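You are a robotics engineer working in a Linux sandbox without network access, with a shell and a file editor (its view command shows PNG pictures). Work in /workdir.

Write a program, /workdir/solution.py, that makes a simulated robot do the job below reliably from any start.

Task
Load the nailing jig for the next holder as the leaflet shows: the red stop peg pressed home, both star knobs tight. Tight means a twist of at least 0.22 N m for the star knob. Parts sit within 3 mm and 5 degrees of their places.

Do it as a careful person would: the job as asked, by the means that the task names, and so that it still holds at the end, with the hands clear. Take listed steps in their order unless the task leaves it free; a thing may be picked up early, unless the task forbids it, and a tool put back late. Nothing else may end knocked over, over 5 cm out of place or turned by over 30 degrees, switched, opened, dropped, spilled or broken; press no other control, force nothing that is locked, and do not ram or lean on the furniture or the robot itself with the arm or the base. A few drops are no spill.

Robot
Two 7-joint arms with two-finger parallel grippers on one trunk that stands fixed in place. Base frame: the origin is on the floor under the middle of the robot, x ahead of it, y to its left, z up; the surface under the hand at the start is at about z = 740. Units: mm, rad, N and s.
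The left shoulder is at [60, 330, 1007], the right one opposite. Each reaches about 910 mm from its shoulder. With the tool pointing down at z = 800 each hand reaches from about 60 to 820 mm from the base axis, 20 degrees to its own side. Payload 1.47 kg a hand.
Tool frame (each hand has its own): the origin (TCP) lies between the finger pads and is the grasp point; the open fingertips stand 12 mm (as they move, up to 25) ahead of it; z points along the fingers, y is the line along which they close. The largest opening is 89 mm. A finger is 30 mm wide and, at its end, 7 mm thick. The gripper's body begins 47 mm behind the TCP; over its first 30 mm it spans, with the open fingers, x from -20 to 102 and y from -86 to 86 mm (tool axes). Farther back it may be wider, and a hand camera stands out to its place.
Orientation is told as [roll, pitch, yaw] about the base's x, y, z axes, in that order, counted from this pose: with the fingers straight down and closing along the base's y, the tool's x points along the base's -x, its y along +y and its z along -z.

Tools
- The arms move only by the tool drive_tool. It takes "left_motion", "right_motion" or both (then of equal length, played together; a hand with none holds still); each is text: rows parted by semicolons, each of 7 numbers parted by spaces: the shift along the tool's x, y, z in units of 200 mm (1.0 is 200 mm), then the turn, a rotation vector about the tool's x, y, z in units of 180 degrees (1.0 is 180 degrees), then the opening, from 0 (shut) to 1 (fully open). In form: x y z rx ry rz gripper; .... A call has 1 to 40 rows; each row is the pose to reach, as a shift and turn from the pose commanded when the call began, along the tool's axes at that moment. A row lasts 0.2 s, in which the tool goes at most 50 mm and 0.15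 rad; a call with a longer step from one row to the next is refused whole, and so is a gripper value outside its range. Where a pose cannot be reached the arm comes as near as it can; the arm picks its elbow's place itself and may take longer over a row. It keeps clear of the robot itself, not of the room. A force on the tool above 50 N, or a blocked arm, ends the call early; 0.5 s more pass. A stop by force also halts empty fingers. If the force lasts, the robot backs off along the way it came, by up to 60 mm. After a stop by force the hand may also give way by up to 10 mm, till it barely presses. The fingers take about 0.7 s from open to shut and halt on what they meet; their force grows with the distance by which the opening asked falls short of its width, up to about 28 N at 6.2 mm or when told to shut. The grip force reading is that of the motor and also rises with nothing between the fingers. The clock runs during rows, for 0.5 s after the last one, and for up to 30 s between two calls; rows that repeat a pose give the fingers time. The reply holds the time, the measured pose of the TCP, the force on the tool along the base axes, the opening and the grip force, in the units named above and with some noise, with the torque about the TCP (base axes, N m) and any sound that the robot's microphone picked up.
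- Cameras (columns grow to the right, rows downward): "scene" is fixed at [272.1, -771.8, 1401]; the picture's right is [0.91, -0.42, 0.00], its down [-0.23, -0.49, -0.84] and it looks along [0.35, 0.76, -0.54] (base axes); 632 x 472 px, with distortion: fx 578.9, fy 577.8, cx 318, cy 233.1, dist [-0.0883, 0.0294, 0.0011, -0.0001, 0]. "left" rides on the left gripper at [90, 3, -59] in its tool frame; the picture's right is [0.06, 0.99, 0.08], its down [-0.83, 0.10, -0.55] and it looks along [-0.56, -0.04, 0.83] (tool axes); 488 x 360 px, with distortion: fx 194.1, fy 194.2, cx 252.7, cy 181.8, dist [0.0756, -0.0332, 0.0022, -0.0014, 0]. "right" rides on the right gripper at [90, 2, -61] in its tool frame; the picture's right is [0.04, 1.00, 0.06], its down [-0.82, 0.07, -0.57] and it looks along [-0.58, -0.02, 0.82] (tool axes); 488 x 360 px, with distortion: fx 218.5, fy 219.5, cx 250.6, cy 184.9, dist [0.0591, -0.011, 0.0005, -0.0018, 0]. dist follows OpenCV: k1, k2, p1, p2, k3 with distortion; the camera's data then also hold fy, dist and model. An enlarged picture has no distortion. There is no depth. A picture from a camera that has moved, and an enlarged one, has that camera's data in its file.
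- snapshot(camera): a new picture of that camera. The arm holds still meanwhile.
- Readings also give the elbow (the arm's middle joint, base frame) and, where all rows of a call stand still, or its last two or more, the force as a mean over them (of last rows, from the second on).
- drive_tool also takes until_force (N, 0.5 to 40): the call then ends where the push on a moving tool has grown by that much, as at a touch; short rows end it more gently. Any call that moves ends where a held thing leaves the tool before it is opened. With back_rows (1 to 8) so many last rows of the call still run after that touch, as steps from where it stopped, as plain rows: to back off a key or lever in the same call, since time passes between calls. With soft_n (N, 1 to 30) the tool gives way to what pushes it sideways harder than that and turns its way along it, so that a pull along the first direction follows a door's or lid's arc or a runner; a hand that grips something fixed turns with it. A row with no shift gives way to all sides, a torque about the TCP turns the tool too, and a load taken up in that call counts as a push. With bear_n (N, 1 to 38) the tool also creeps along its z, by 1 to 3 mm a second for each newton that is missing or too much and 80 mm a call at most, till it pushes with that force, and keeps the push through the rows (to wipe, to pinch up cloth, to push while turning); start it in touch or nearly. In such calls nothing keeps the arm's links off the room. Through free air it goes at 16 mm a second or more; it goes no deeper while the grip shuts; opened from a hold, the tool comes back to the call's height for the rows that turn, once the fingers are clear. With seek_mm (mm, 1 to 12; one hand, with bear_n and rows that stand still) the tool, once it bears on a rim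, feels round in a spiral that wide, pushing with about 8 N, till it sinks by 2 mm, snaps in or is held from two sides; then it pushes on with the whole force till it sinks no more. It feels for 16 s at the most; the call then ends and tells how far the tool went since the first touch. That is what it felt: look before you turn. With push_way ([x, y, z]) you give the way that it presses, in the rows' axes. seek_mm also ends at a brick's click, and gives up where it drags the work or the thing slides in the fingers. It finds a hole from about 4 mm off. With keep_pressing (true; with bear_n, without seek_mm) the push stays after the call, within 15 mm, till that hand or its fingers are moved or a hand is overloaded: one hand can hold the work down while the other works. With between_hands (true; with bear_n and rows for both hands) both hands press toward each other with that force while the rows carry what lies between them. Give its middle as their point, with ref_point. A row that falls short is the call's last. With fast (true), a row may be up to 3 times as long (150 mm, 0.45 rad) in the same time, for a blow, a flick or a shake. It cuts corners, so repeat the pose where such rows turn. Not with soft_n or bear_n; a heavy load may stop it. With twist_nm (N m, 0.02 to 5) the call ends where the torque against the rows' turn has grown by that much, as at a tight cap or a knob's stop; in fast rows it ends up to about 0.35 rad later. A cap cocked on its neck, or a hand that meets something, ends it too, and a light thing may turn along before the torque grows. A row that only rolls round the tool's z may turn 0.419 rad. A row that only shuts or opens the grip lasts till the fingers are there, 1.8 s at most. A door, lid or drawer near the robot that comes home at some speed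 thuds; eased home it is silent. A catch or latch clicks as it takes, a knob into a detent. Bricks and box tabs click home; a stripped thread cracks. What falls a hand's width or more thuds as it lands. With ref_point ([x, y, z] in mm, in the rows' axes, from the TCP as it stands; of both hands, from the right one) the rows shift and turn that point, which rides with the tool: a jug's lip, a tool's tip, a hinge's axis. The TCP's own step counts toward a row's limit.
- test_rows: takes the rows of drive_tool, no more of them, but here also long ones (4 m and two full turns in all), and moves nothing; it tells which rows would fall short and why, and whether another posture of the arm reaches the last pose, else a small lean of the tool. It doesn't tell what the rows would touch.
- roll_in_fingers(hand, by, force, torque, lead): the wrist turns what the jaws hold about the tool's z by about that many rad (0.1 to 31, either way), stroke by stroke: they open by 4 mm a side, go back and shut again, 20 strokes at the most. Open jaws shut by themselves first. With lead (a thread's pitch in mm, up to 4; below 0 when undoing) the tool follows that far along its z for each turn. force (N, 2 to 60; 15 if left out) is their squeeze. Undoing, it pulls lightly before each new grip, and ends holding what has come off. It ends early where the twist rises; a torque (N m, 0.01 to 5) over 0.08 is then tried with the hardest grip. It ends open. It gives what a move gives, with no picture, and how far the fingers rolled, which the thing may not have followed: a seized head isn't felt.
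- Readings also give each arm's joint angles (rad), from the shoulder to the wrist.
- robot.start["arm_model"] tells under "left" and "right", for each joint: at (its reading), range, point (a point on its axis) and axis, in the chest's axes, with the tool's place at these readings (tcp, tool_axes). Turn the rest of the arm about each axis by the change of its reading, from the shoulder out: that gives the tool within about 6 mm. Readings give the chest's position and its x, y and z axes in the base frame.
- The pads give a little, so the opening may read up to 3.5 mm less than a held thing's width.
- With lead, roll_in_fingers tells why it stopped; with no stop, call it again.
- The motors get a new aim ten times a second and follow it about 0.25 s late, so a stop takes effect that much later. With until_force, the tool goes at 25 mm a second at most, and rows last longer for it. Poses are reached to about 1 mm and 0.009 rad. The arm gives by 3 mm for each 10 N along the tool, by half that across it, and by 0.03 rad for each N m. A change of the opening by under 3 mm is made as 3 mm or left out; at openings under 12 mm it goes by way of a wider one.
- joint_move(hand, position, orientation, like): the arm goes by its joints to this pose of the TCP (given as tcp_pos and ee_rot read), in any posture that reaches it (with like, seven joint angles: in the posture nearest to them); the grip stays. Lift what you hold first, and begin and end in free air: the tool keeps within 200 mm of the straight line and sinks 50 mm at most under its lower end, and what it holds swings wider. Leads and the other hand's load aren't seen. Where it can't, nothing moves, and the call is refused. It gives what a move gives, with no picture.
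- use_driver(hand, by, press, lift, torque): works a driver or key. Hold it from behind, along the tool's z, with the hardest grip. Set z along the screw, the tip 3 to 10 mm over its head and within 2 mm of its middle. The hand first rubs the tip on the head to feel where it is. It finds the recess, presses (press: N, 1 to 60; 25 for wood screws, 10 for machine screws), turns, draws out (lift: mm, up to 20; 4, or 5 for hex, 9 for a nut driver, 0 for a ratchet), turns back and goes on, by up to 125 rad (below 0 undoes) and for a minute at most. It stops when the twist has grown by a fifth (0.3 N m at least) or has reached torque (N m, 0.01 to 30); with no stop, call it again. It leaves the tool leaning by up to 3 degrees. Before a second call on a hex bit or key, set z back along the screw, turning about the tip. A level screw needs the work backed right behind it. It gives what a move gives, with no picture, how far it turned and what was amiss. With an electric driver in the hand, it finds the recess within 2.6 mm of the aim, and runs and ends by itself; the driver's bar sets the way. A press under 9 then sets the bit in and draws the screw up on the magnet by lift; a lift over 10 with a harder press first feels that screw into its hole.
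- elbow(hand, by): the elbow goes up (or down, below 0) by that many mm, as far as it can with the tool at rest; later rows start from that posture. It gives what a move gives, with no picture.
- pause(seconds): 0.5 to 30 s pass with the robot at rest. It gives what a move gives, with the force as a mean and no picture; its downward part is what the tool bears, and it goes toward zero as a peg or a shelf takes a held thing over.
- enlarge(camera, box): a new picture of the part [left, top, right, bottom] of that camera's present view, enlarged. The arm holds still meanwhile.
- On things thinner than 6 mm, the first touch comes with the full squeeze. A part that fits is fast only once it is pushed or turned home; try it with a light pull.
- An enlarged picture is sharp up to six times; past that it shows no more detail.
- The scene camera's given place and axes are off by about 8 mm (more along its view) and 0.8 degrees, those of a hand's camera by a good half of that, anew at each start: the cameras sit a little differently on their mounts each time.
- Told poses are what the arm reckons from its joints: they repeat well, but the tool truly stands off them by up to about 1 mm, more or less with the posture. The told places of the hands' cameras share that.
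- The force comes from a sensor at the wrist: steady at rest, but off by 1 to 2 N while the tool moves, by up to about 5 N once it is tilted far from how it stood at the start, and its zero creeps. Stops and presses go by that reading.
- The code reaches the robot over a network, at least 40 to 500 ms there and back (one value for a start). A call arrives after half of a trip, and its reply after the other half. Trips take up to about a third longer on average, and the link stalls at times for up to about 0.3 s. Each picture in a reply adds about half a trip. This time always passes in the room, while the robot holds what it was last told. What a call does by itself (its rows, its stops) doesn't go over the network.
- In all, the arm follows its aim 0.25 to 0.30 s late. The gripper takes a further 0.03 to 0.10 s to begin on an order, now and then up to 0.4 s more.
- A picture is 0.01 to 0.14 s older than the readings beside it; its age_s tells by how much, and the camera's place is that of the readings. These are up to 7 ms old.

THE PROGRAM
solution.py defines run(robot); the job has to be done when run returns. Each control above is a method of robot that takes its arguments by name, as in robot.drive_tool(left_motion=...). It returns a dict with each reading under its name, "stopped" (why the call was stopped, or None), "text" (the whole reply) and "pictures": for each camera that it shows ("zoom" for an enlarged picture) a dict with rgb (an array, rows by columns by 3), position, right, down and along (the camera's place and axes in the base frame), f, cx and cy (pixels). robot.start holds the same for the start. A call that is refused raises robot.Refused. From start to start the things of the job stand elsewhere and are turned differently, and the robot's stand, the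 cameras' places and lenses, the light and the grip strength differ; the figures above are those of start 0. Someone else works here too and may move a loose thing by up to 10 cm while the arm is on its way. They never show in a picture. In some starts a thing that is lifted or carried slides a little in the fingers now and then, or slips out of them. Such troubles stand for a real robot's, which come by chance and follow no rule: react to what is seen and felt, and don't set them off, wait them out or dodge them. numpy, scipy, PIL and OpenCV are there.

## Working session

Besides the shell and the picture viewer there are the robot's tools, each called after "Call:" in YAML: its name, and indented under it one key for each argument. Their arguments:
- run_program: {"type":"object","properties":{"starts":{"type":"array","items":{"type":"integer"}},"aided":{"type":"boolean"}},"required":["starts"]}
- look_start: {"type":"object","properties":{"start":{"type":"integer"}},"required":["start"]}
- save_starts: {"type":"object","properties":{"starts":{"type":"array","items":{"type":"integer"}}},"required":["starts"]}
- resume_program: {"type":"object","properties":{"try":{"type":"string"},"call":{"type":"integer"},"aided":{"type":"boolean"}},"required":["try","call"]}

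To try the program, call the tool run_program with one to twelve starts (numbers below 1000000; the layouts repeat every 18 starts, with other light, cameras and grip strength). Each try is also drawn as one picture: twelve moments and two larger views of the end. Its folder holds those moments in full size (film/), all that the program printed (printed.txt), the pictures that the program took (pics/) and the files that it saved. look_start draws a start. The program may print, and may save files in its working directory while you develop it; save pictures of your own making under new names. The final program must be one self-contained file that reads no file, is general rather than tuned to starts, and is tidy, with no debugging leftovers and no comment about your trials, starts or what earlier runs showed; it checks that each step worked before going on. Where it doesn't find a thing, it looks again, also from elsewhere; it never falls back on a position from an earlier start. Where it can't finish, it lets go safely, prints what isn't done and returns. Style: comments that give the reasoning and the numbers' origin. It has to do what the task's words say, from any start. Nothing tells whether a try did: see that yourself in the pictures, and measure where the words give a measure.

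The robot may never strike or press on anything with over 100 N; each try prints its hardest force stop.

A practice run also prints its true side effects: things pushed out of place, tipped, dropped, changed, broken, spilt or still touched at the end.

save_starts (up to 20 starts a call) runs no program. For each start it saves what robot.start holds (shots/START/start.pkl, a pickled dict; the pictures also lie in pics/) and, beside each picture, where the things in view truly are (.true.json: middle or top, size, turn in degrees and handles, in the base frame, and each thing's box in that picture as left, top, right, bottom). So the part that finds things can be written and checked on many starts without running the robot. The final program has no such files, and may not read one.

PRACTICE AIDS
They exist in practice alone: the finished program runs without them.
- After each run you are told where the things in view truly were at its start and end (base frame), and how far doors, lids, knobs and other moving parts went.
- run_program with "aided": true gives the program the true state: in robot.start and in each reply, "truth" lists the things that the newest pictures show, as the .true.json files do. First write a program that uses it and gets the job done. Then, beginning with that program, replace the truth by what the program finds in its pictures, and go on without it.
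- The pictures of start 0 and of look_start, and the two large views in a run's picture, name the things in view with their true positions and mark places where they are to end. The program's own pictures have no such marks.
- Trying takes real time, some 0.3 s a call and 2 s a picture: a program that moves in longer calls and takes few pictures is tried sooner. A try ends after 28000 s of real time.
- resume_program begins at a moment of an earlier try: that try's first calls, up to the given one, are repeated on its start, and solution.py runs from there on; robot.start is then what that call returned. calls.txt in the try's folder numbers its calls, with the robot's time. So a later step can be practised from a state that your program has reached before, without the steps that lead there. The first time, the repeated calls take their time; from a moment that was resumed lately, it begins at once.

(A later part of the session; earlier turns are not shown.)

View /workdir/dev/a.png

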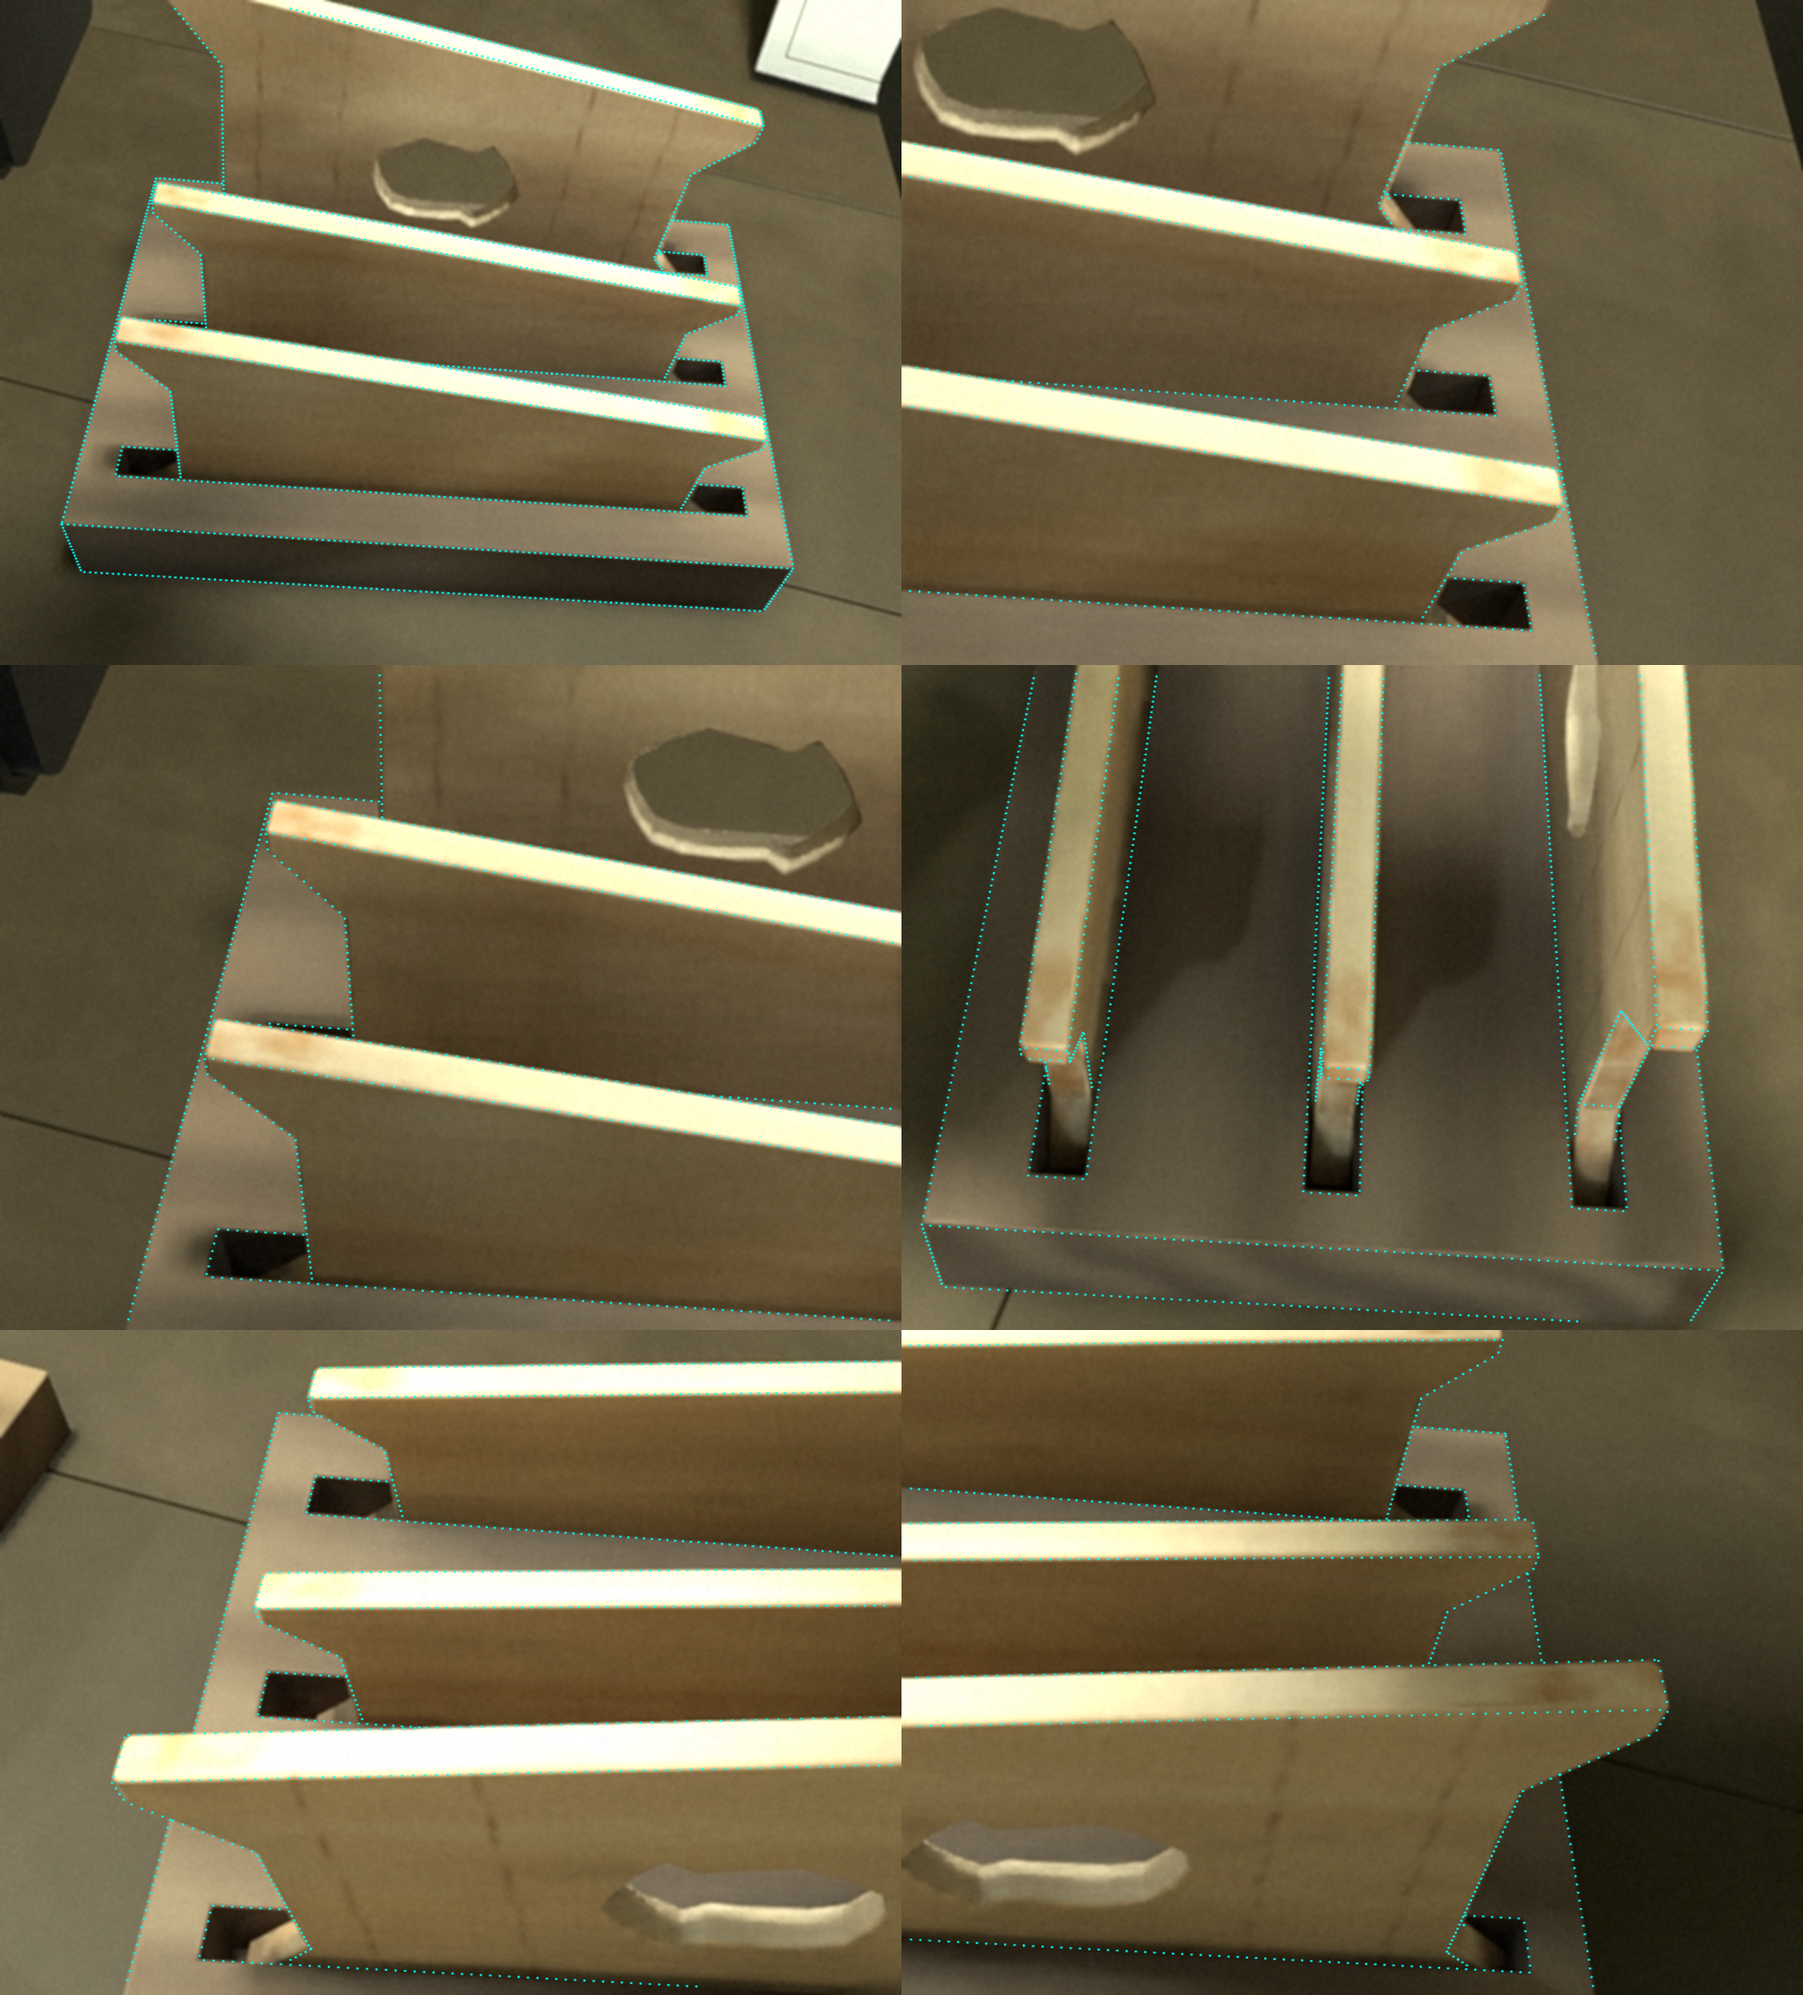

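```bash
cd /workdir; ls; ls dev runs; cat dev/geo.py; cat dev/ident.py
```

```text
dev
pics
runs
shots
solution.py
start0
dev:
a.png
b.png
e1.py
e2.py
e3.py
geo.py
ident.py
idfing.py
idfing2.py
idjig.py
idjig2.py
idparts.py
idslat.py
jig0.pkl
jig1.pkl
jig2.pkl
lib0.py
mont.py
sheet.py
sheet0.png
sheet1.png
sheet2.png
t.py
util.py

runs:
002_start0
003_start0
004_start0
005_start0
import numpy as np
import cv2
from scipy.spatial.transform import Rotation

# --------------------------------------------------------------------------
# Poses: 4 x 4 matrices, mm and degrees
# --------------------------------------------------------------------------
EX, EY, EZ = np.eye(3)


def shift(x=0.0, y=0.0, z=0.0):
    T = np.eye(4)
    T[:3, 3] = x, y, z
    return T


def turn(axis, degrees):
    T = np.eye(4)
    T[:3, :3] = Rotation.from_rotvec(np.radians(degrees) * np.asarray(axis, float)).as_matrix()
    return T


def frame(x, y, z, origin):
    T = np.eye(4)
    T[:3] = np.c_[x, y, z, origin]
    return T


def inv(T):
    return frame(*T[:3, :3], -T[:3, :3].T @ T[:3, 3])


def apply(T, points):
    return np.asarray(points, float) @ T[:3, :3].T + T[:3, 3]


def unit(v):
    return v / np.maximum(np.linalg.norm(v, axis=-1, keepdims=True), 1e-12)


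def step_of(six):
    """The pose of a shift (mm) and a rotation vector (rad)."""
    return frame(*Rotation.from_rotvec(six[3:6]).as_matrix().T, six[:3])


def six_of(T):
    return np.r_[T[:3, 3], Rotation.from_matrix(T[:3, :3]).as_rotvec()]


def yaw_of(T):
    return np.degrees(np.arctan2(T[1, 0], T[0, 0]))


def wrap(degrees):
    return (degrees + 180.0) % 360.0 - 180.0


def angle(a, b):
    return np.degrees(np.arccos(np.clip(unit(a) @ unit(b), -1.0, 1.0)))


# --------------------------------------------------------------------------
# Shapes: the edges that a camera may see, and the faces that may hide them
# --------------------------------------------------------------------------
class Shape:
    def __init__(self):
        self.edges = []       # start, end and the normals of the two faces that meet there
        self.smooth = []      # the edges of a rounded surface show only as its outline
        self.faces = []       # triangles
        self.cache = {}

    def loft(self, rings, place=np.eye(4), smooth=(), round_rings=(), caps=True):
        """A solid through rings of equally many points, each anticlockwise seen from the next.

        smooth is True or lists the corners that are rounded off; round_rings does so for rings.
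        """
        rings = apply(place, rings)
        count = rings.shape[1]
        after = np.roll(rings, -1, axis=1)
        sides = unit(np.cross(after[1:] - rings[:-1], rings[1:] - after[:-1]))
        ends = unit(np.cross(rings, after).sum(1))
        normals = np.concatenate([[np.tile(-ends[0], (count, 1))], sides,
                                  [np.tile(ends[-1], (count, 1))]])
        for k in range(len(rings)):
            self.edges += list(np.stack([rings[k], after[k], normals[k], normals[k + 1]], 1))
            self.smooth += [k in round_rings] * count
        for k in range(len(rings) - 1):
            self.edges += list(np.stack([rings[k], rings[k + 1], sides[k],
                                         np.roll(sides[k], 1, axis=0)], 1))
            self.smooth += [smooth is True or i in smooth for i in range(count)]
        # A third of a round thing's facets is enough to tell what it hides.
        rings = rings[:, ::3] if smooth is True else rings
        after = np.roll(rings, -1, axis=1)
        for k in range(len(rings) - 1):
            self.faces += list(np.stack([rings[k], after[k], after[k + 1]], 1))
            self.faces += list(np.stack([rings[k], after[k + 1], rings[k + 1]], 1))
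        if caps:
            for a, b in ((after[0], rings[0]), (rings[-1], after[-1])):
                self.faces += list(np.stack([np.tile(a.mean(0), (len(a), 1)), a, b], 1))
        return self

    def prism(self, outline, low, high, place=np.eye(4), **style):
        return self.loft([level(outline, low), level(outline, high)], place, **style)

    def lathe(self, profile, place=np.eye(4), **style):
        """A turned solid from (radius, height) pairs."""
        return self.loft([level(circle(r), z) for r, z in profile], place, smooth=True, **style)

    def mark(self, outline, place):
        """An outline on a flat face: the mouth of a hole, the head of a screw."""
        ring = apply(place, level(outline, 0.0))
        normal = np.tile(place[:3, 2], (len(ring), 1))
        self.edges += list(np.stack([ring, np.roll(ring, -1, axis=0), normal, normal], 1))
        self.smooth += [False] * len(ring)
        return self

    def samples(self, spacing):
        """Points along the edges, evenly spaced: (edge, point, direction)."""
        if spacing not in self.cache:
            edges = np.array(self.edges)
            span = edges[:, 1] - edges[:, 0]
            length = np.linalg.norm(span, axis=1)
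            ends = np.cumsum(length)
            at = np.arange(spacing / 2, ends[-1], spacing)
            index = np.searchsorted(ends, at)
            share = 1 - (ends[index] - at) / length[index]
            self.cache[spacing] = dict(
                index=index, share=share, point=edges[index, 0] + share[:, None] * span[index],
                along=unit(span[index]), normals=edges[index, 2:],
                smooth=np.array(self.smooth)[index])
        return self.cache[spacing]

    def triangles(self):
        if "faces" not in self.cache:
            self.cache["faces"] = np.array(self.faces)
        return self.cache["faces"]


def level(outline, z):
    return np.c_[np.asarray(outline, float), np.full(len(outline), z)]


def circle(radius, count=36):
    a = np.arange(count) * 2 * np.pi / count
    return radius * np.c_[np.cos(a), np.sin(a)]


def oblong(x, y):
    return np.array([(-x, -y), (x, -y), (x, y), (-x, y)], float)


def mirrored(half):
    """The outline whose half at y < 0 is given, in the order of rising x."""
    half = np.asarray(half, float)
    return np.r_[half, half[::-1] * (1, -1)]
# shape identification by bundle adjustment over many enlarged pictures
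import pickle,numpy as np,cv2
from geo import *
from util import mont
import scipy.sparse as sp
class V:
    def __init__(s,d):
        s.d=d; s.hand=d['hand']; s.rgb=d['rgb']; s.f=d['f']; s.c=np.array([d['cx'],d['cy']])
        R=Rotation.from_matrix(np.c_[d['right'],d['down'],d['along']]).as_matrix()
        s.T0=frame(*R.T,d['position']); s.T=s.T0.copy()
        s.img=cv2.GaussianBlur(s.rgb.astype(np.float32),(0,0),0.8)
        s.key=(s.hand,)+tuple(np.round(d['position']/4))+tuple(np.round(np.array(d['along'])*10))
    def proj(s,P):
        q=apply(inv(s.T),P); return s.c+s.f*q[...,:2]/q[...,2:],q
def hidden(q,tri,eps=0.4):
    n=np.cross(tri[:,1]-tri[:,0],tri[:,2]-tri[:,0]); det=(n*tri[:,0]).sum(1)
    tri=tri[det<-1e-3]
    if not len(tri) or not len(q): return np.zeros(len(q),bool)
    M=np.linalg.inv(tri.transpose(0,2,1)).astype(np.float32); q=q.astype(np.float32)
    a,b,c=(q@M[:,i].T for i in range(3))
    return ((a>=0)&(b>=0)&(c>=0)&(a+b+c>1+eps/np.linalg.norm(q,axis=1)[:,None])).any(1)
def visible(v,shape,T,spacing,others=()):
    S=shape.samples(spacing); M=inv(v.T)@T
    q=apply(M,S['point']); fr=np.einsum('nkj,nj->nk',S['normals']@M[:3,:3].T,unit(q))<0
    ok=np.where(S['smooth'],fr[:,0]!=fr[:,1],fr.any(1))&(q[:,2]>20)
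    uv=v.c+v.f*q[:,:2]/q[:,2:]; H,W=v.rgb.shape[:2]
    ok&=(uv[:,0]>4)&(uv[:,0]<W-5)&(uv[:,1]>4)&(uv[:,1]<H-5)
    I=np.nonzero(ok)[0]
    tri=np.concatenate([apply(M,shape.triangles())]+[apply(inv(v.T)@To,o.triangles()) for o,To in others])
    I=I[~hidden(q[I],tri,0.8)]
    q=q[I]; d=S['along'][I]@M[:3,:3].T
    t=d[:,:2]-q[:,:2]/q[:,2:]*d[:,2:]; g=np.linalg.norm(t,axis=1)>0.25
    return I[g],uv[I][g],unit(t[g])
def search(v,uv,t,R,K=4,thr=1.5):
    n=np.c_[-t[:,1],t[:,0]]; s=np.arange(-R-2,R+2.1,1.0)
    prof=0
    for o in(-2,0,2):
        m=(uv[:,None]+o*t[:,None]+s[None,:,None]*n[:,None]).astype(np.float32)
        prof=prof+cv2.remap(v.img,m[...,0],m[...,1],cv2.INTER_CUBIC,borderMode=cv2.BORDER_REPLICATE)/3
    g=np.linalg.norm(prof[:,2:]-prof[:,:-2],axis=2)/2
    a,b,c=g[:,:-2],g[:,1:-1],g[:,2:]
    pk=(b>a)&(b>=c)&(b>thr)
    pos=s[2:-2]+0.5*(a-c)/np.minimum(a-2*b+c,-1e-6)
    return n,pos,np.where(pk,b,0)
def draw(v,items,sc=2):
    im=cv2.resize(v.rgb,None,fx=sc,fy=sc,interpolation=cv2.INTER_CUBIC)
    for k,(sh,T) in enumerate(items):
        I,uv,t=visible(v,sh,T,1.5,[o for j,o in enumerate(items) if j!=k])
        for p in (uv+.5)*sc-.5: cv2.circle(im,(int(p[0]*16),int(p[1]*16)),10,(0,255,255),-1,cv2.LINE_AA,4)
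    return im
def adjust(views,build,P,free,sched,mount=None,per=None,spacing=1.5,verbose=True,cams=True,prior=None):
    """build(P)-> list of (shape,T). P dict. mount: hand-> 4x4 in camera frame; per: key->4x4"""
    mount={} if mount is None else mount; per={} if per is None else per
    hands=sorted({v.hand for v in views}); keys=sorted({v.key for v in views})
    for h in hands: mount.setdefault(h,np.eye(4))
    for k in keys: per.setdefault(k,np.eye(4))
    P0=dict(P); nf=len(free); n=nf+6*len(hands)+6*len(keys)
    for R in sched:
        for v in views: v.T=v.T0@per[v.key]@mount[v.hand]
        items=build(P); E=[apply(T,np.array(sh.edges)[:,:2]) for sh,T in items]; D=[]
        for f in free:
            Q=dict(P);Q[f]+=0.01; D.append([(apply(T,np.array(sh.edges)[:,:2])-e)/0.01 for (sh,T),e in zip(build(Q),E)])
        D=[np.array([d[k] for d in D]).reshape(nf,len(E[k]),2,3) for k in range(len(items))]
        Js=[];Ps=[];Gs=[];own=[]
        for vi,v in enumerate(views):
            for k,(sh,T) in enumerate(items):
                if getattr(sh,'mute',False): continue
                I,uv,t=visible(v,sh,T,spacing,[o for j,o in enumerate(items) if j!=k])
                if len(I)<5: continue
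                S=sh.samples(spacing); X=apply(T,S['point'][I]); _,q=v.proj(X)
                mm=np.median(q[:,2])/v.f
                nn,pos,st=search(v,uv,t,int(np.ceil(max(3,R/mm))))
                g=np.c_[nn,-(nn*q[:,:2]).sum(1)/q[:,2]]*(v.f/q[:,2:])*mm   # d r(mm) / d q
                gw=g@v.T[:3,:3].T
                J=np.zeros((len(I),n),np.float32); e=S['index'][I]; u=S['share'][I][None,:,None]
                if nf: J[:,:nf]=np.einsum('fnj,nj->nf',D[k][:,e,0]*(1-u)+D[k][:,e,1]*u,gw)
                Jc=-np.c_[g,np.cross(q,g)]
                if cams:
                    a=nf+6*hands.index(v.hand); J[:,a:a+6]=Jc
                    a=nf+6*len(hands)+6*keys.index(v.key); J[:,a:a+6]=Jc
                o=np.argsort(-st*np.exp(-.5*(pos*mm/R)**2),axis=1)[:,:3]
                Js.append(J);Ps.append(np.take_along_axis(pos,o,1)*mm);Gs.append(np.take_along_axis(st,o,1)); own+= [vi]*len(I)
        J=np.concatenate(Js).astype(float);Pp=np.concatenate(Ps);G=np.concatenate(Gs); own=np.array(own)
        sig=np.r_[[ (prior or {}).get(f,3.) for f in free],[5]*3*0,np.tile([5,5,5,.01,.01,.01],len(hands)),np.tile([.5,.5,.5,.0015,.0015,.0015],len(keys))]
        x0=np.r_[[P[f]-P0[f] for f in free],np.concatenate([six_of(mount[h]) for h in hands]+[six_of(per[k]) for k in keys])]
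        x=np.zeros(n)
        for s in np.geomspace(R/2,max(R/5,0.15),6):
            r=Pp-(J@x)[:,None]; w=np.minimum(G,12)/12/(1+(r/s)**2)**2
            b=w.argmax(1)[:,None]; r=np.take_along_axis(r,b,1)[:,0]; w=np.take_along_axis(w,b,1)[:,0]/(s*s)/10
            H=(J*w[:,None]).T@J+np.diag(1/sig**2); x+=np.linalg.solve(H,J.T@(w*r)-(x0+x)/sig**2)
        for i,f in enumerate(free): P[f]+=x[i]
        if cams:
            for i,h in enumerate(hands): mount[h]=mount[h]@step_of(x[nf+6*i:])
            for i,k in enumerate(keys): per[k]=per[k]@step_of(x[nf+6*len(hands)+6*i:])
        ok=(G.max(1)>0)&(abs(r)<0.4)
        if verbose: print('R',R,'n',len(r),'inl %.2f'%ok.mean(),'rms %.3f'%r[ok].std())
    for v in views: v.T=v.T0@per[v.key]@mount[v.hand]
    sd=np.sqrt(np.diag(np.linalg.inv(H)))
    if verbose:
        print(', '.join('%s=%.2f(%.2f)'%(f,P[f],sd[i]) for i,f in enumerate(free)))
        if cams:
            for i,h in enumerate(hands): m=six_of(mount[h]); print(h,np.round(m[:3],2),np.round(np.degrees(m[3:]),2),'sd',np.round(sd[nf+6*i:nf+6*i+3],2))
        print('per view',' '.join('%.2f'%ok[own==i].mean() if (own==i).any() else '-' for i in range(len(views))))
    return P,mount,per
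```

```bash
cd /workdir; cat dev/idjig2.py dev/idparts.py dev/idfing2.py dev/idslat.py dev/util.py dev/lib0.py
```

```text
from ident import *
S=pickle.load(open('../runs/004_start0/shots.pkl','rb'))
S3=pickle.load(open('../runs/003_start0/shots.pkl','rb'))
views=[V(s) for s in S+S3 if s['tag']=='jig' and 'dist' not in s]
XZ=frame(EX,EZ,-EY,[0,0,0]); YZ=frame(EY,EZ,EX,[0,0,0])
def jig(P):
    g=type('P',(),P)
    sh=Shape().prism(oblong(g.L,g.W),-g.th,0)
    for a in(-1,1):
        for b in(-1,1): sh.mark(circle(g.sr),shift(a*g.sx,b*g.sy,0.3))
    sh.mark(circle(g.hr),shift(g.hx,g.hy,0))
    for s in(-1,1):
        F=shift(0,s*g.y0,0)@turn(EZ,-s*g.al)
        def rng(a,b): return sorted([-s*a,-s*b])
        sh.prism([(g.r0,0),(g.r1,0),(g.r1,g.rz1),(g.r0,g.rz0)],*rng(0,g.rw),F@XZ)
        sh.prism([(g.b0,0),(g.b1,0),(g.b1,g.bz-g.bcz),(g.b1-g.bcx,g.bz),(g.b0,g.bz)],*rng(g.bw0,g.bw1),F@XZ)
        o=np.array([(g.f0,0),(g.f1,0),(g.f1,g.fz),(g.f0+g.fcx,g.fz),(g.f0,g.fz-g.fcz)])*(s,1)
        sh.prism(o[::s],g.fu0,g.fu1,F@YZ)
        o=np.array([(g.e0,0),(g.e1,0),(g.e1,g.ez),(g.e0+g.ecx,g.ez),(g.e0,g.ez-g.ecz)])*(s,1)
        sh.prism(o[::s],-g.ew,g.ew,XZ)
        sh.lathe([(g.tr,0),(g.tr,g.tz-g.tcz),(g.tr2,g.tz)],shift(g.tx1 if s>0 else -g.tx0,0,0))
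        F=shift(0,g.y0,0)@turn(EZ,-g.al)
        sh.lathe([(g.pr,g.fz-3),(g.pr,g.pz-g.pcz),(g.pr2,g.pz)],F@shift(g.pu1 if s>0 else -g.pu0,g.pw,0),round_rings=(0,1))
    return [(sh,shift(P['x'],P['y'],P['z'])@turn(EZ,P['yaw']))]
P,mount,per=pickle.load(open('jig0.pkl','rb'))
Q=dict(y0=34.5,al=4.9,r0=-76.,r1=79.,rz0=7.,rz1=26.,rw=9.,b0=-88.,b1=-76.,bz=22.,bcz=4.,bcx=3.,bw0=-1.,bw1=10.,f0=8.3,f1=18.,fz=38.5,fcx=2.5,fcz=4.,fu0=-61.,fu1=61.,
 e0=61.5,e1=67.5,ez=8.,ecx=2.,ecz=3.,ew=14.5,tr=4.,tz=95.7,tcz=1.2,tr2=3.,tx0=72.,tx1=72.,pr=4.,pz=88.,pcz=7.,pr2=1.8,pu0=46.,pu1=45.,pw=12.)
P.update(Q)
if __name__=='__main__':
    P,mount,per=adjust(views,jig,P,[],[8,5,3],mount,per,verbose=False)
    P,mount,per=adjust(views,jig,P,list(P),[2.5,2,1.5,1,1,.7,.7],mount,per,prior=dict(z=10),spacing=2.)
    pickle.dump((P,mount,per),open('jig1.pkl','wb'))
    mont([draw(views[i],jig(P),2) for i in (1,2,8,11,22,29)],2,'b.png')
from ident import *
import sys
S=pickle.load(open('../runs/004_start0/shots.pkl','rb'))
PJ,mount,per=pickle.load(open('jig1.pkl','rb'))
XZ=frame(EX,EZ,-EY,[0,0,0]); YZ=frame(EY,EZ,EX,[0,0,0])
def at(x,y,z,a): return shift(x,y,z)@turn(EZ,a)
def taper(L,W,al): t=np.tan(np.radians(al))*L; return mirrored([(-L,-W-t),(L,-W+t)])
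def handle(sh,x,y,z0,z1,r):
    def ring(i,z):
        pts=[]
        for k,(a,b) in enumerate([(1,-1),(1,1),(-1,1),(-1,-1)]):
            for t in np.radians(90*k-90+np.array([0,30,60,90])):
                pts.append((a*(x-r)+(r-i)*np.cos(t),b*(y-r)+(r-i)*np.sin(t),z))
        return pts
    sh.loft([ring(0,z0),ring(0,z1-r),ring(r*.134,z1-r*.5),ring(r*.5,z1-r*.134),ring(r*.95,z1)],smooth=range(16),round_rings=(1,2,4))
def core(g):
    sh=Shape().loft([level(taper(g.cL-g.cb,g.cW-g.cb,g.cal),0),level(taper(g.cL,g.cW,g.cal),g.cbz),level(taper(g.cL,g.cW,g.cal),g.cH-g.ccz),level(taper(g.cL-g.ccx,g.cW-g.ccx,g.cal),g.cH)])
    handle(sh,g.chx,g.chy,g.cH,g.chz,g.chr); return sh
def guide(g):
    sh=Shape().prism(taper(g.gL,g.gW,g.gal),0,g.gH); handle(sh,g.ghx,g.ghy,g.gH,g.ghz,g.ghr)
    for s in(-1,1):
        sh.mark(circle(g.gr),shift(s*g.gx,0,g.gH))
        for t in(-1,1):
            sh.mark(circle(g.gbr),shift(s*g.gbx,t*(g.gby-s*g.gbd),g.gH+g.gbz));sh.mark(circle(g.gbr2),shift(s*g.gbx,t*(g.gby-s*g.gbd),g.gH+g.gbz))
    return sh
def knob(g):
    a=np.arange(72)*np.pi/36
    def ring(i,z): r=g.kr+g.ka*np.cos(6*a)+g.kb*np.cos(12*a)-i; return np.c_[r*np.cos(a),r*np.sin(a),np.full(72,z)]
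    sh=Shape().loft([ring(0,g.kz0),ring(0,g.kH-g.kcz),ring(g.kcx,g.kH)],smooth=True); sh.mark(circle(g.kh),shift(0,0,g.kH))
    sh.lathe([(g.khub,0),(g.khub,g.kz0)]); return sh
def peg(g):
    return Shape().lathe([(g.ps,22),(g.ps,g.pz0),(g.pn,g.pz0),(g.pR,g.pz1),(g.pR,g.pz2),(g.pR2,g.pH)],round_rings=(0,3,4))
def run(build,P,tags,sched,out,pick,fixed=()):
    views=[V(s) for i,s in enumerate(S) if s['tag'] in tags and i not in (53,55,64,68)]
    m=dict(mount);pe=dict(per)
    f=lambda P:build(type('P',(),P))
    P,m,pe=adjust(views,f,P,[k for k in P if k[0] in 'XYA'],[3,2],m,pe,cams=False,verbose=False)
    P,m,pe=adjust(views,f,P,[k for k in P if k not in fixed],sched,m,pe,spacing=1.)
    mont([draw(views[i],f(P),2) for i in pick],2,out)
    return P
if __name__=='__main__':
    P=dict(X1=560.,Y1=-251.,A1=-83.,X2=689.,Y2=-293.,A2=-99.,X3=467.,Y3=-121.,A3=-84.,cL=60.5,cW=33.5,cal=4.7,cb=2.,cbz=3.,cH=41.,ccz=3.,ccx=2.,chx=41.,chy=11.,chz=59.,chr=2.,
     gL=87.,gW=41.5,gal=4.7,gH=6.,ghx=25.,ghy=9.,ghz=28.,ghr=3.,gr=4.8,gx=72.6,gbr=3.,gbr2=1.2,gbx=50.5,gby=37.6,gbd=4.2,gbz=.3,
     kr=16.6,ka=1.7,kb=0.,kz0=7.,kH=17.,kcz=1.,kcx=1.,kh=4.3,khub=9.)
    P=run(lambda g:[(core(g),at(g.X1,g.Y1,740,g.A1)),(guide(g),at(g.X2,g.Y2,740,g.A2)),(knob(g),at(g.X3,g.Y3,740,g.A3))],P,['core','guide','knob'],[2,1.5,1,1,.7],'a.png',[1,2,3,6,7,9])
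    P=dict(X=476.,Y=114.,A=-60.,ps=9.,pz0=62.,pn=10.,pR=19.5,pz1=78.,pz2=103.,pR2=17.,pH=106.,bw=26.,bh=22.)
    P=run(lambda g:[(peg(g),at(g.X,g.Y,740,0)),(Shape().prism(oblong(g.bw,g.bw),0,g.bh),at(g.X,g.Y,740,g.A))],P,['peg'],[3,2,1.5,1,1,.7],'b.png',[0,1,2])
from ident import *
S=pickle.load(open('../runs/005_start0/shots.pkl','rb'))
PJ,mount,per=pickle.load(open('jig2.pkl','rb'))
XZ=frame(EX,EZ,-EY,[0,0,0])
def tip(o): return np.sqrt(55**2-(35.465-(88.8-o)/2)**2)-42.04
def rr(w,z0,z1,r):
    a=np.radians([0,30,60,90])
    return np.r_[[(-w,z0),(w,z0)],np.c_[w-r+r*np.cos(a),z1-r+r*np.sin(a)],np.c_[-w+r-r*np.sin(a),z1-r+r*np.cos(a)]]
def fingers(g,o):
    sh=Shape()
    for s in(0,180):
        F=turn(EZ,s)@shift(0,-o/2-g.dy,g.zt+tip(o))@XZ
        sh.prism(rr(g.pw,-44,-g.pd,g.pr),0,g.pt,F,smooth=range(2,10))
        sh.prism(rr(g.w,-44,0,g.r),g.pt,g.t,F,smooth=range(2,10))
        sh.prism(rr(g.rw,-44,-g.rd,g.rr),g.t,g.rt,F,smooth=range(2,10))
    return sh
# all views in the frame of the watched hand, one copy of the fingers for each opening, far apart
views=[];ops=[]
for s in S:
    if s['tag'] not in('own','cross'): continue
    v=V(s)
    if s['tag']=='own': T=frame(*s['R'].T,s['tcp']); o=s['opening']
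    else: (p,R),o=s['other']; T=frame(*R.T,p)
    if o not in ops: ops.append(o)
    v.T0=shift(0,5000*ops.index(o),0)@inv(T)@v.T0; v.key=(s['tag'],)+v.key+(o,); v.o=o; views.append(v)
print(ops)
def build(P):
    g=type('P',(),P); return [(fingers(g,o),shift(0,5000*k,0)) for k,o in enumerate(ops)]
P=dict(dy=0.,zt=12.,pw=15.,pd=1.,pr=3.,pt=2.,w=16.,r=4.,t=7.,rw=8.,rd=8.,rr=4.,rt=11.)
P,m,pe=adjust(views,build,P,list(P),[2,1.5,1,.7,.7,.5],dict(mount),{},spacing=1.)
print(np.round([np.r_[six_of(v)[:3],np.degrees(six_of(v)[3:])] for v in pe.values()],2))
for v in views: v.rgb=(255*(v.rgb/255)**.6).astype(np.uint8)
mont([draw(views[i],build(P),2) for i in (1,2,3,9,27,29)],2,'a.png')
from ident import *
S=pickle.load(open('../runs/004_start0/shots.pkl','rb'))
PJ,mount,per=pickle.load(open('jig2.pkl','rb'))
XZ=frame(EX,EZ,-EY,[0,0,0])
def at(x,y,z,a): return shift(x,y,z)@turn(EZ,a)
def slat(P,k):
    g=type('P',(),{n[1:]:v for n,v in P.items() if n[0]==k}); t=np.tan(np.radians(g.al))
    w0,w1=g.W+t*g.L,g.W-t*g.L
    o=mirrored([(-g.n0,-g.m0),(-g.L,-w0+g.e0),(-g.L,-w0),(g.L,-w1),(g.L,-w1+g.e1),(g.n1,-g.m1)])
    return Shape().prism(o,-g.t,g.t),g
def stand(g):
    sh=Shape().prism(oblong(g.rL,g.rW),0,g.rH)
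    for k in(-1,0,1): sh.mark(oblong(g.rl,g.rw),shift(0,k*g.rp,g.rH))
    return sh
def build(P):
    g=type('P',(),P); T=at(g.X,g.Y,740.2,g.A); out=[(stand(g),T)]
    for i,k in enumerate('ssf'):
        sh,h=slat(P,k); a=np.radians(h.al)
        out.append((sh,T@shift(P['u%d'%i],(i-1)*g.rp+P['v%d'%i],P['z'+k])@turn(EZ,P['w%d'%i])@turn(EX,P['l%d'%i])@shift(0,0,h.W*np.cos(a))@turn(EY,h.al)@XZ))
    return out
P=dict(X=616.,Y=278.,A=-78.,rL=93.,rW=65.5,rH=24.,rl=83.,rw=5.,rp=45.5,zs=8.,zf=8.,
 sL=77.,sW=28.,sal=3.6,st=3.8,sn0=65.,sm0=17.,se0=4.,se1=4.,sn1=66.,sm1=8.,
 fL=79.5,fW=42.,fal=4.71,ft=3.8,fn0=66.,fm0=27.,fe0=5.,fe1=5.,fn1=66.,fm1=19.)
for i in range(3): P.update({'u%d'%i:0.,'v%d'%i:0.,'l%d'%i:0.,'w%d'%i:0.})
views=[V(s) for s in S if s['tag']=='rack']
if __name__=='__main__':
    P,m,pe=adjust(views,build,P,['X','Y','A','zs','zf']+[k for k in P if k[0] in 'uvlw'],[3,2],dict(mount),{},cams=False,spacing=1.)
    P,m,pe=adjust(views,build,P,list(P),[3,2,1.5,1,1,.7],m,pe,spacing=1.,prior=dict(sW=.2,fW=.2))
    mont([draw(views[i],build(P),2) for i in (0,1,2,7,10,11)],2,'a.png')
import pickle,numpy as np,cv2
from PIL import Image
def mont(ims,nc,out,flip=True,labels=None):
    h=max(i.shape[0] for i in ims);w=max(i.shape[1] for i in ims)
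    W=np.zeros((h*((len(ims)+nc-1)//nc),w*nc,3),np.uint8)
    for k,i in enumerate(ims):
        i=np.ascontiguousarray(i[::-1,::-1] if flip else i).copy()
        if labels is not None: cv2.putText(i,str(labels[k]),(4,16),0,0.55,(255,255,0),1,cv2.LINE_AA)
        W[k//nc*h:k//nc*h+i.shape[0],k%nc*w:k%nc*w+i.shape[1]]=i
    Image.fromarray(W).save(out,quality=92)
def proj(s,P):
    C=np.c_[s['right'],s['down'],s['along']]; q=(np.asarray(P)-s['position'])@C
    x,y=q[...,0]/q[...,2],q[...,1]/q[...,2]
    if 'dist' in s:
        k1,k2,p1,p2,k3=s['dist']; r=x*x+y*y; k=1+k1*r+k2*r*r
        x,y=x*k+2*p1*x*y+p2*(r+2*x*x),y*k+p1*(r+2*y*y)+2*p2*x*y
    return np.stack([s['cx']+s['f']*x,s['cy']+s.get('fy',s['f'])*y],-1)
def ortho(s,O,U,V,ur,vr,res,grid=10):
    u=np.arange(ur[0],ur[1],res);v=np.arange(vr[1],vr[0],-res)
    P=np.array(O)+u[None,:,None]*np.array(U)+v[:,None,None]*np.array(V)
    m=proj(s,P).astype(np.float32)
    im=cv2.remap(s['rgb'],m[...,0],m[...,1],cv2.INTER_CUBIC)
    if grid:
        o=im.copy()
        for a in range(int(np.ceil(ur[0]/grid))*grid,int(ur[1]),grid):
            x=int(round((a-ur[0])/res)); cv2.line(o,(x,0),(x,im.shape[0]),(0,255,255) if a%(5*grid) else (255,255,255),1)
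        for a in range(int(np.ceil(vr[0]/grid))*grid,int(vr[1]),grid):
            y=int(round((vr[1]-a)/res)); cv2.line(o,(0,y),(im.shape[1],y),(0,255,255) if a%(5*grid) else (255,255,255),1)
        im=cv2.addWeighted(im,.8,o,.2,0)
        for a in range(int(np.ceil(ur[0]/grid/2))*grid*2,int(ur[1]),grid*2): cv2.putText(im,str(a),(int((a-ur[0])/res)-8,im.shape[0]-4),0,.38,(255,255,0),1,cv2.LINE_AA)
        for a in range(int(np.ceil(vr[0]/grid/2))*grid*2,int(vr[1]),grid*2): cv2.putText(im,str(a),(0,int((vr[1]-a)/res)+4),0,.38,(255,255,0),1,cv2.LINE_AA)
    return im
import time, pickle
import numpy as np
import cv2
from scipy.spatial.transform import Rotation as Rot
R0=np.diag([-1.,1.,-1.])
def rpy2R(r): return Rot.from_euler('xyz',r).as_matrix()@R0
def R2rpy(R): return Rot.from_matrix(R@R0).as_euler('xyz')
def rot(axis,deg): return Rot.from_rotvec(np.radians(deg)*np.asarray(axis,float)/np.linalg.norm(axis)).as_matrix()
X,Y,Z=np.eye(3)
def down(yaw): return rot(Z,yaw)@R0
class Rig:
    def __init__(s,robot):
        s.robot=robot; s.last=robot.start; s.cmd={}; s.grip={}; s.shots=[]
        for h in('left','right'):
            s.cmd[h]=s.pose(h); s.grip[h]=min(1,s.last[h+'_opening']/88.8)
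        s.cam={}
        for h in ('left','right'):
            p=robot.start['pictures'].get(h)
            if p is None: continue
            P,R=s.pose(h)
            s.cam[h]=(R.T@(p['position']-P),R.T@np.c_[p['right'],p['down'],p['along']])
    def pose(s,h): return np.array(s.last[h+'_tcp_pos'],float),rpy2R(s.last[h+'_ee_rot'])
    def call(s,name,**k):
        t=time.time(); r=getattr(s.robot,name)(**k); s.dt=time.time()-t
        if 'left_tcp_pos' in r: s.last=r
        return r
    def rows(s,h,path,step=45,astep=0.14):
        P0,Q0=s.cmd[h]; out=[]; P,Q=P0,Q0
        for p,R,g in path:
            rv=Rot.from_matrix(Q.T@R).as_rotvec()
            n=max(1,int(np.ceil(max(np.linalg.norm(p-P)/step,np.linalg.norm(rv)/astep))))
            for i in range(1,n+1):
                out.append((P+(p-P)*i/n,Q@Rot.from_rotvec(rv*i/n).as_matrix(),g))
            P,Q=np.array(p,float),R
        return out
    def text(s,h,rows):
        P0,Q0=s.cmd[h]
        return ';'.join(' '.join('%.5f'%v for v in [*(Q0.T@(p-P0)/200),*(Rot.from_matrix(Q0.T@R).as_rotvec()/np.pi),g]) for p,R,g in rows)
    def move(s,h,p=None,R=None,g=None,step=45,astep=0.14,hold=0,quiet=False,**k):
        p=s.cmd[h][0] if p is None else np.array(p,float); R=s.cmd[h][1] if R is None else R
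        g=s.grip[h] if g is None else g
        rows=s.rows(h,[(p,R,g)]*(1+hold),step,astep)
        while rows:
            ch,rows=rows[:20 if len(rows)>20 and astep>0.07 else 40],rows[20 if len(rows)>20 and astep>0.07 else 40:]
            r=s.call('drive_tool',**{h+'_motion':s.text(h,ch)},**k)
            s.grip[h]=g
            s.cmd[h]=ch[-1][:2]
            P,Q=s.pose(h)
            e=P-s.cmd[h][0]; ea=Rot.from_matrix(Q@s.cmd[h][1].T).as_rotvec()
            if not quiet: print('move',h,np.round(s.cmd[h][0],1),'err',np.round(e,1),np.round(np.degrees(ea),2),'F',r[h+'_ft_force'],'M',r[h+'_moment'],'op',r[h+'_opening'],r[h+'_gripper_force'],'t',r['time'],'stop',r['stopped'],'dt %.1f'%s.dt)
            if r['stopped'] or np.linalg.norm(e)>4 or any(x in k for x in('bear_n','soft_n')):
                print('   TEXT',[l for l in r['text'].split('\n') if not l.startswith(('left_','right_','chest','time'))])
                s.cmd[h]=(P,Q); break
        return r
    def aim(s,h,target,dist,az,el,roll=0):
        """tool pose which puts the camera at dist from target, looking along az (deg, direction of view) and el deg below level"""
        a=np.array([np.cos(np.radians(el))*np.cos(np.radians(az)),np.cos(np.radians(el))*np.sin(np.radians(az)),-np.sin(np.radians(el))])
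        r=np.array([-np.sin(np.radians(az)),np.cos(np.radians(az)),0]); r=rot(a,roll)@r
        C=np.c_[r,np.cross(a,r),a]
        t,Rc=s.cam[h]; R=C@Rc.T
        return np.array(target)-a*dist-R@t,R
    def keep(s,h,p,tag):
        d={k:(np.array(v) if k=='rgb' else v) for k,v in p.items()}; d['hand']=h; d['tag']=tag
        if h!='scene': d['tcp'],d['R']=s.pose(h); d['opening']=s.last[h+'_opening']
        s.shots.append(d); return d
    def snap(s,h,tag=''):
        r=s.call('snapshot',camera=h); s.full=r['pictures'][h]; return s.keep(h,r['pictures'][h],tag)
    def zoom(s,h,box,tag=''):
        r=s.call('enlarge',camera=h,box=[int(b) for b in box]); return s.keep(h,r['pictures']['zoom'],tag)
    def zoom_at(s,h,pt,half,tag=''):
        p=s.robot.start['pictures'][h]
        if h=='scene': c=p['position'];C=np.c_[p['right'],p['down'],p['along']]
        else:
            P,R=s.pose(h);t,Rc=s.cam[h];c=P+R@t;C=R@Rc
        q=C.T@(np.array(pt)-c); u=p['cx']+p['f']*q[0]/q[2]; v=p['cy']+p['f']*q[1]/q[2]
        H,W=p['rgb'].shape[:2]
        w=min(half*p['f']/q[2],W/2); hh=w*H/W
        u=np.clip(u,w,W-w); v=np.clip(v,hh,H-hh)
        return s.zoom(h,[u-w,v-hh,u+w,v+hh],tag)
    def save(s):
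        pickle.dump(s.shots,open('shots.pkl','wb'))
```

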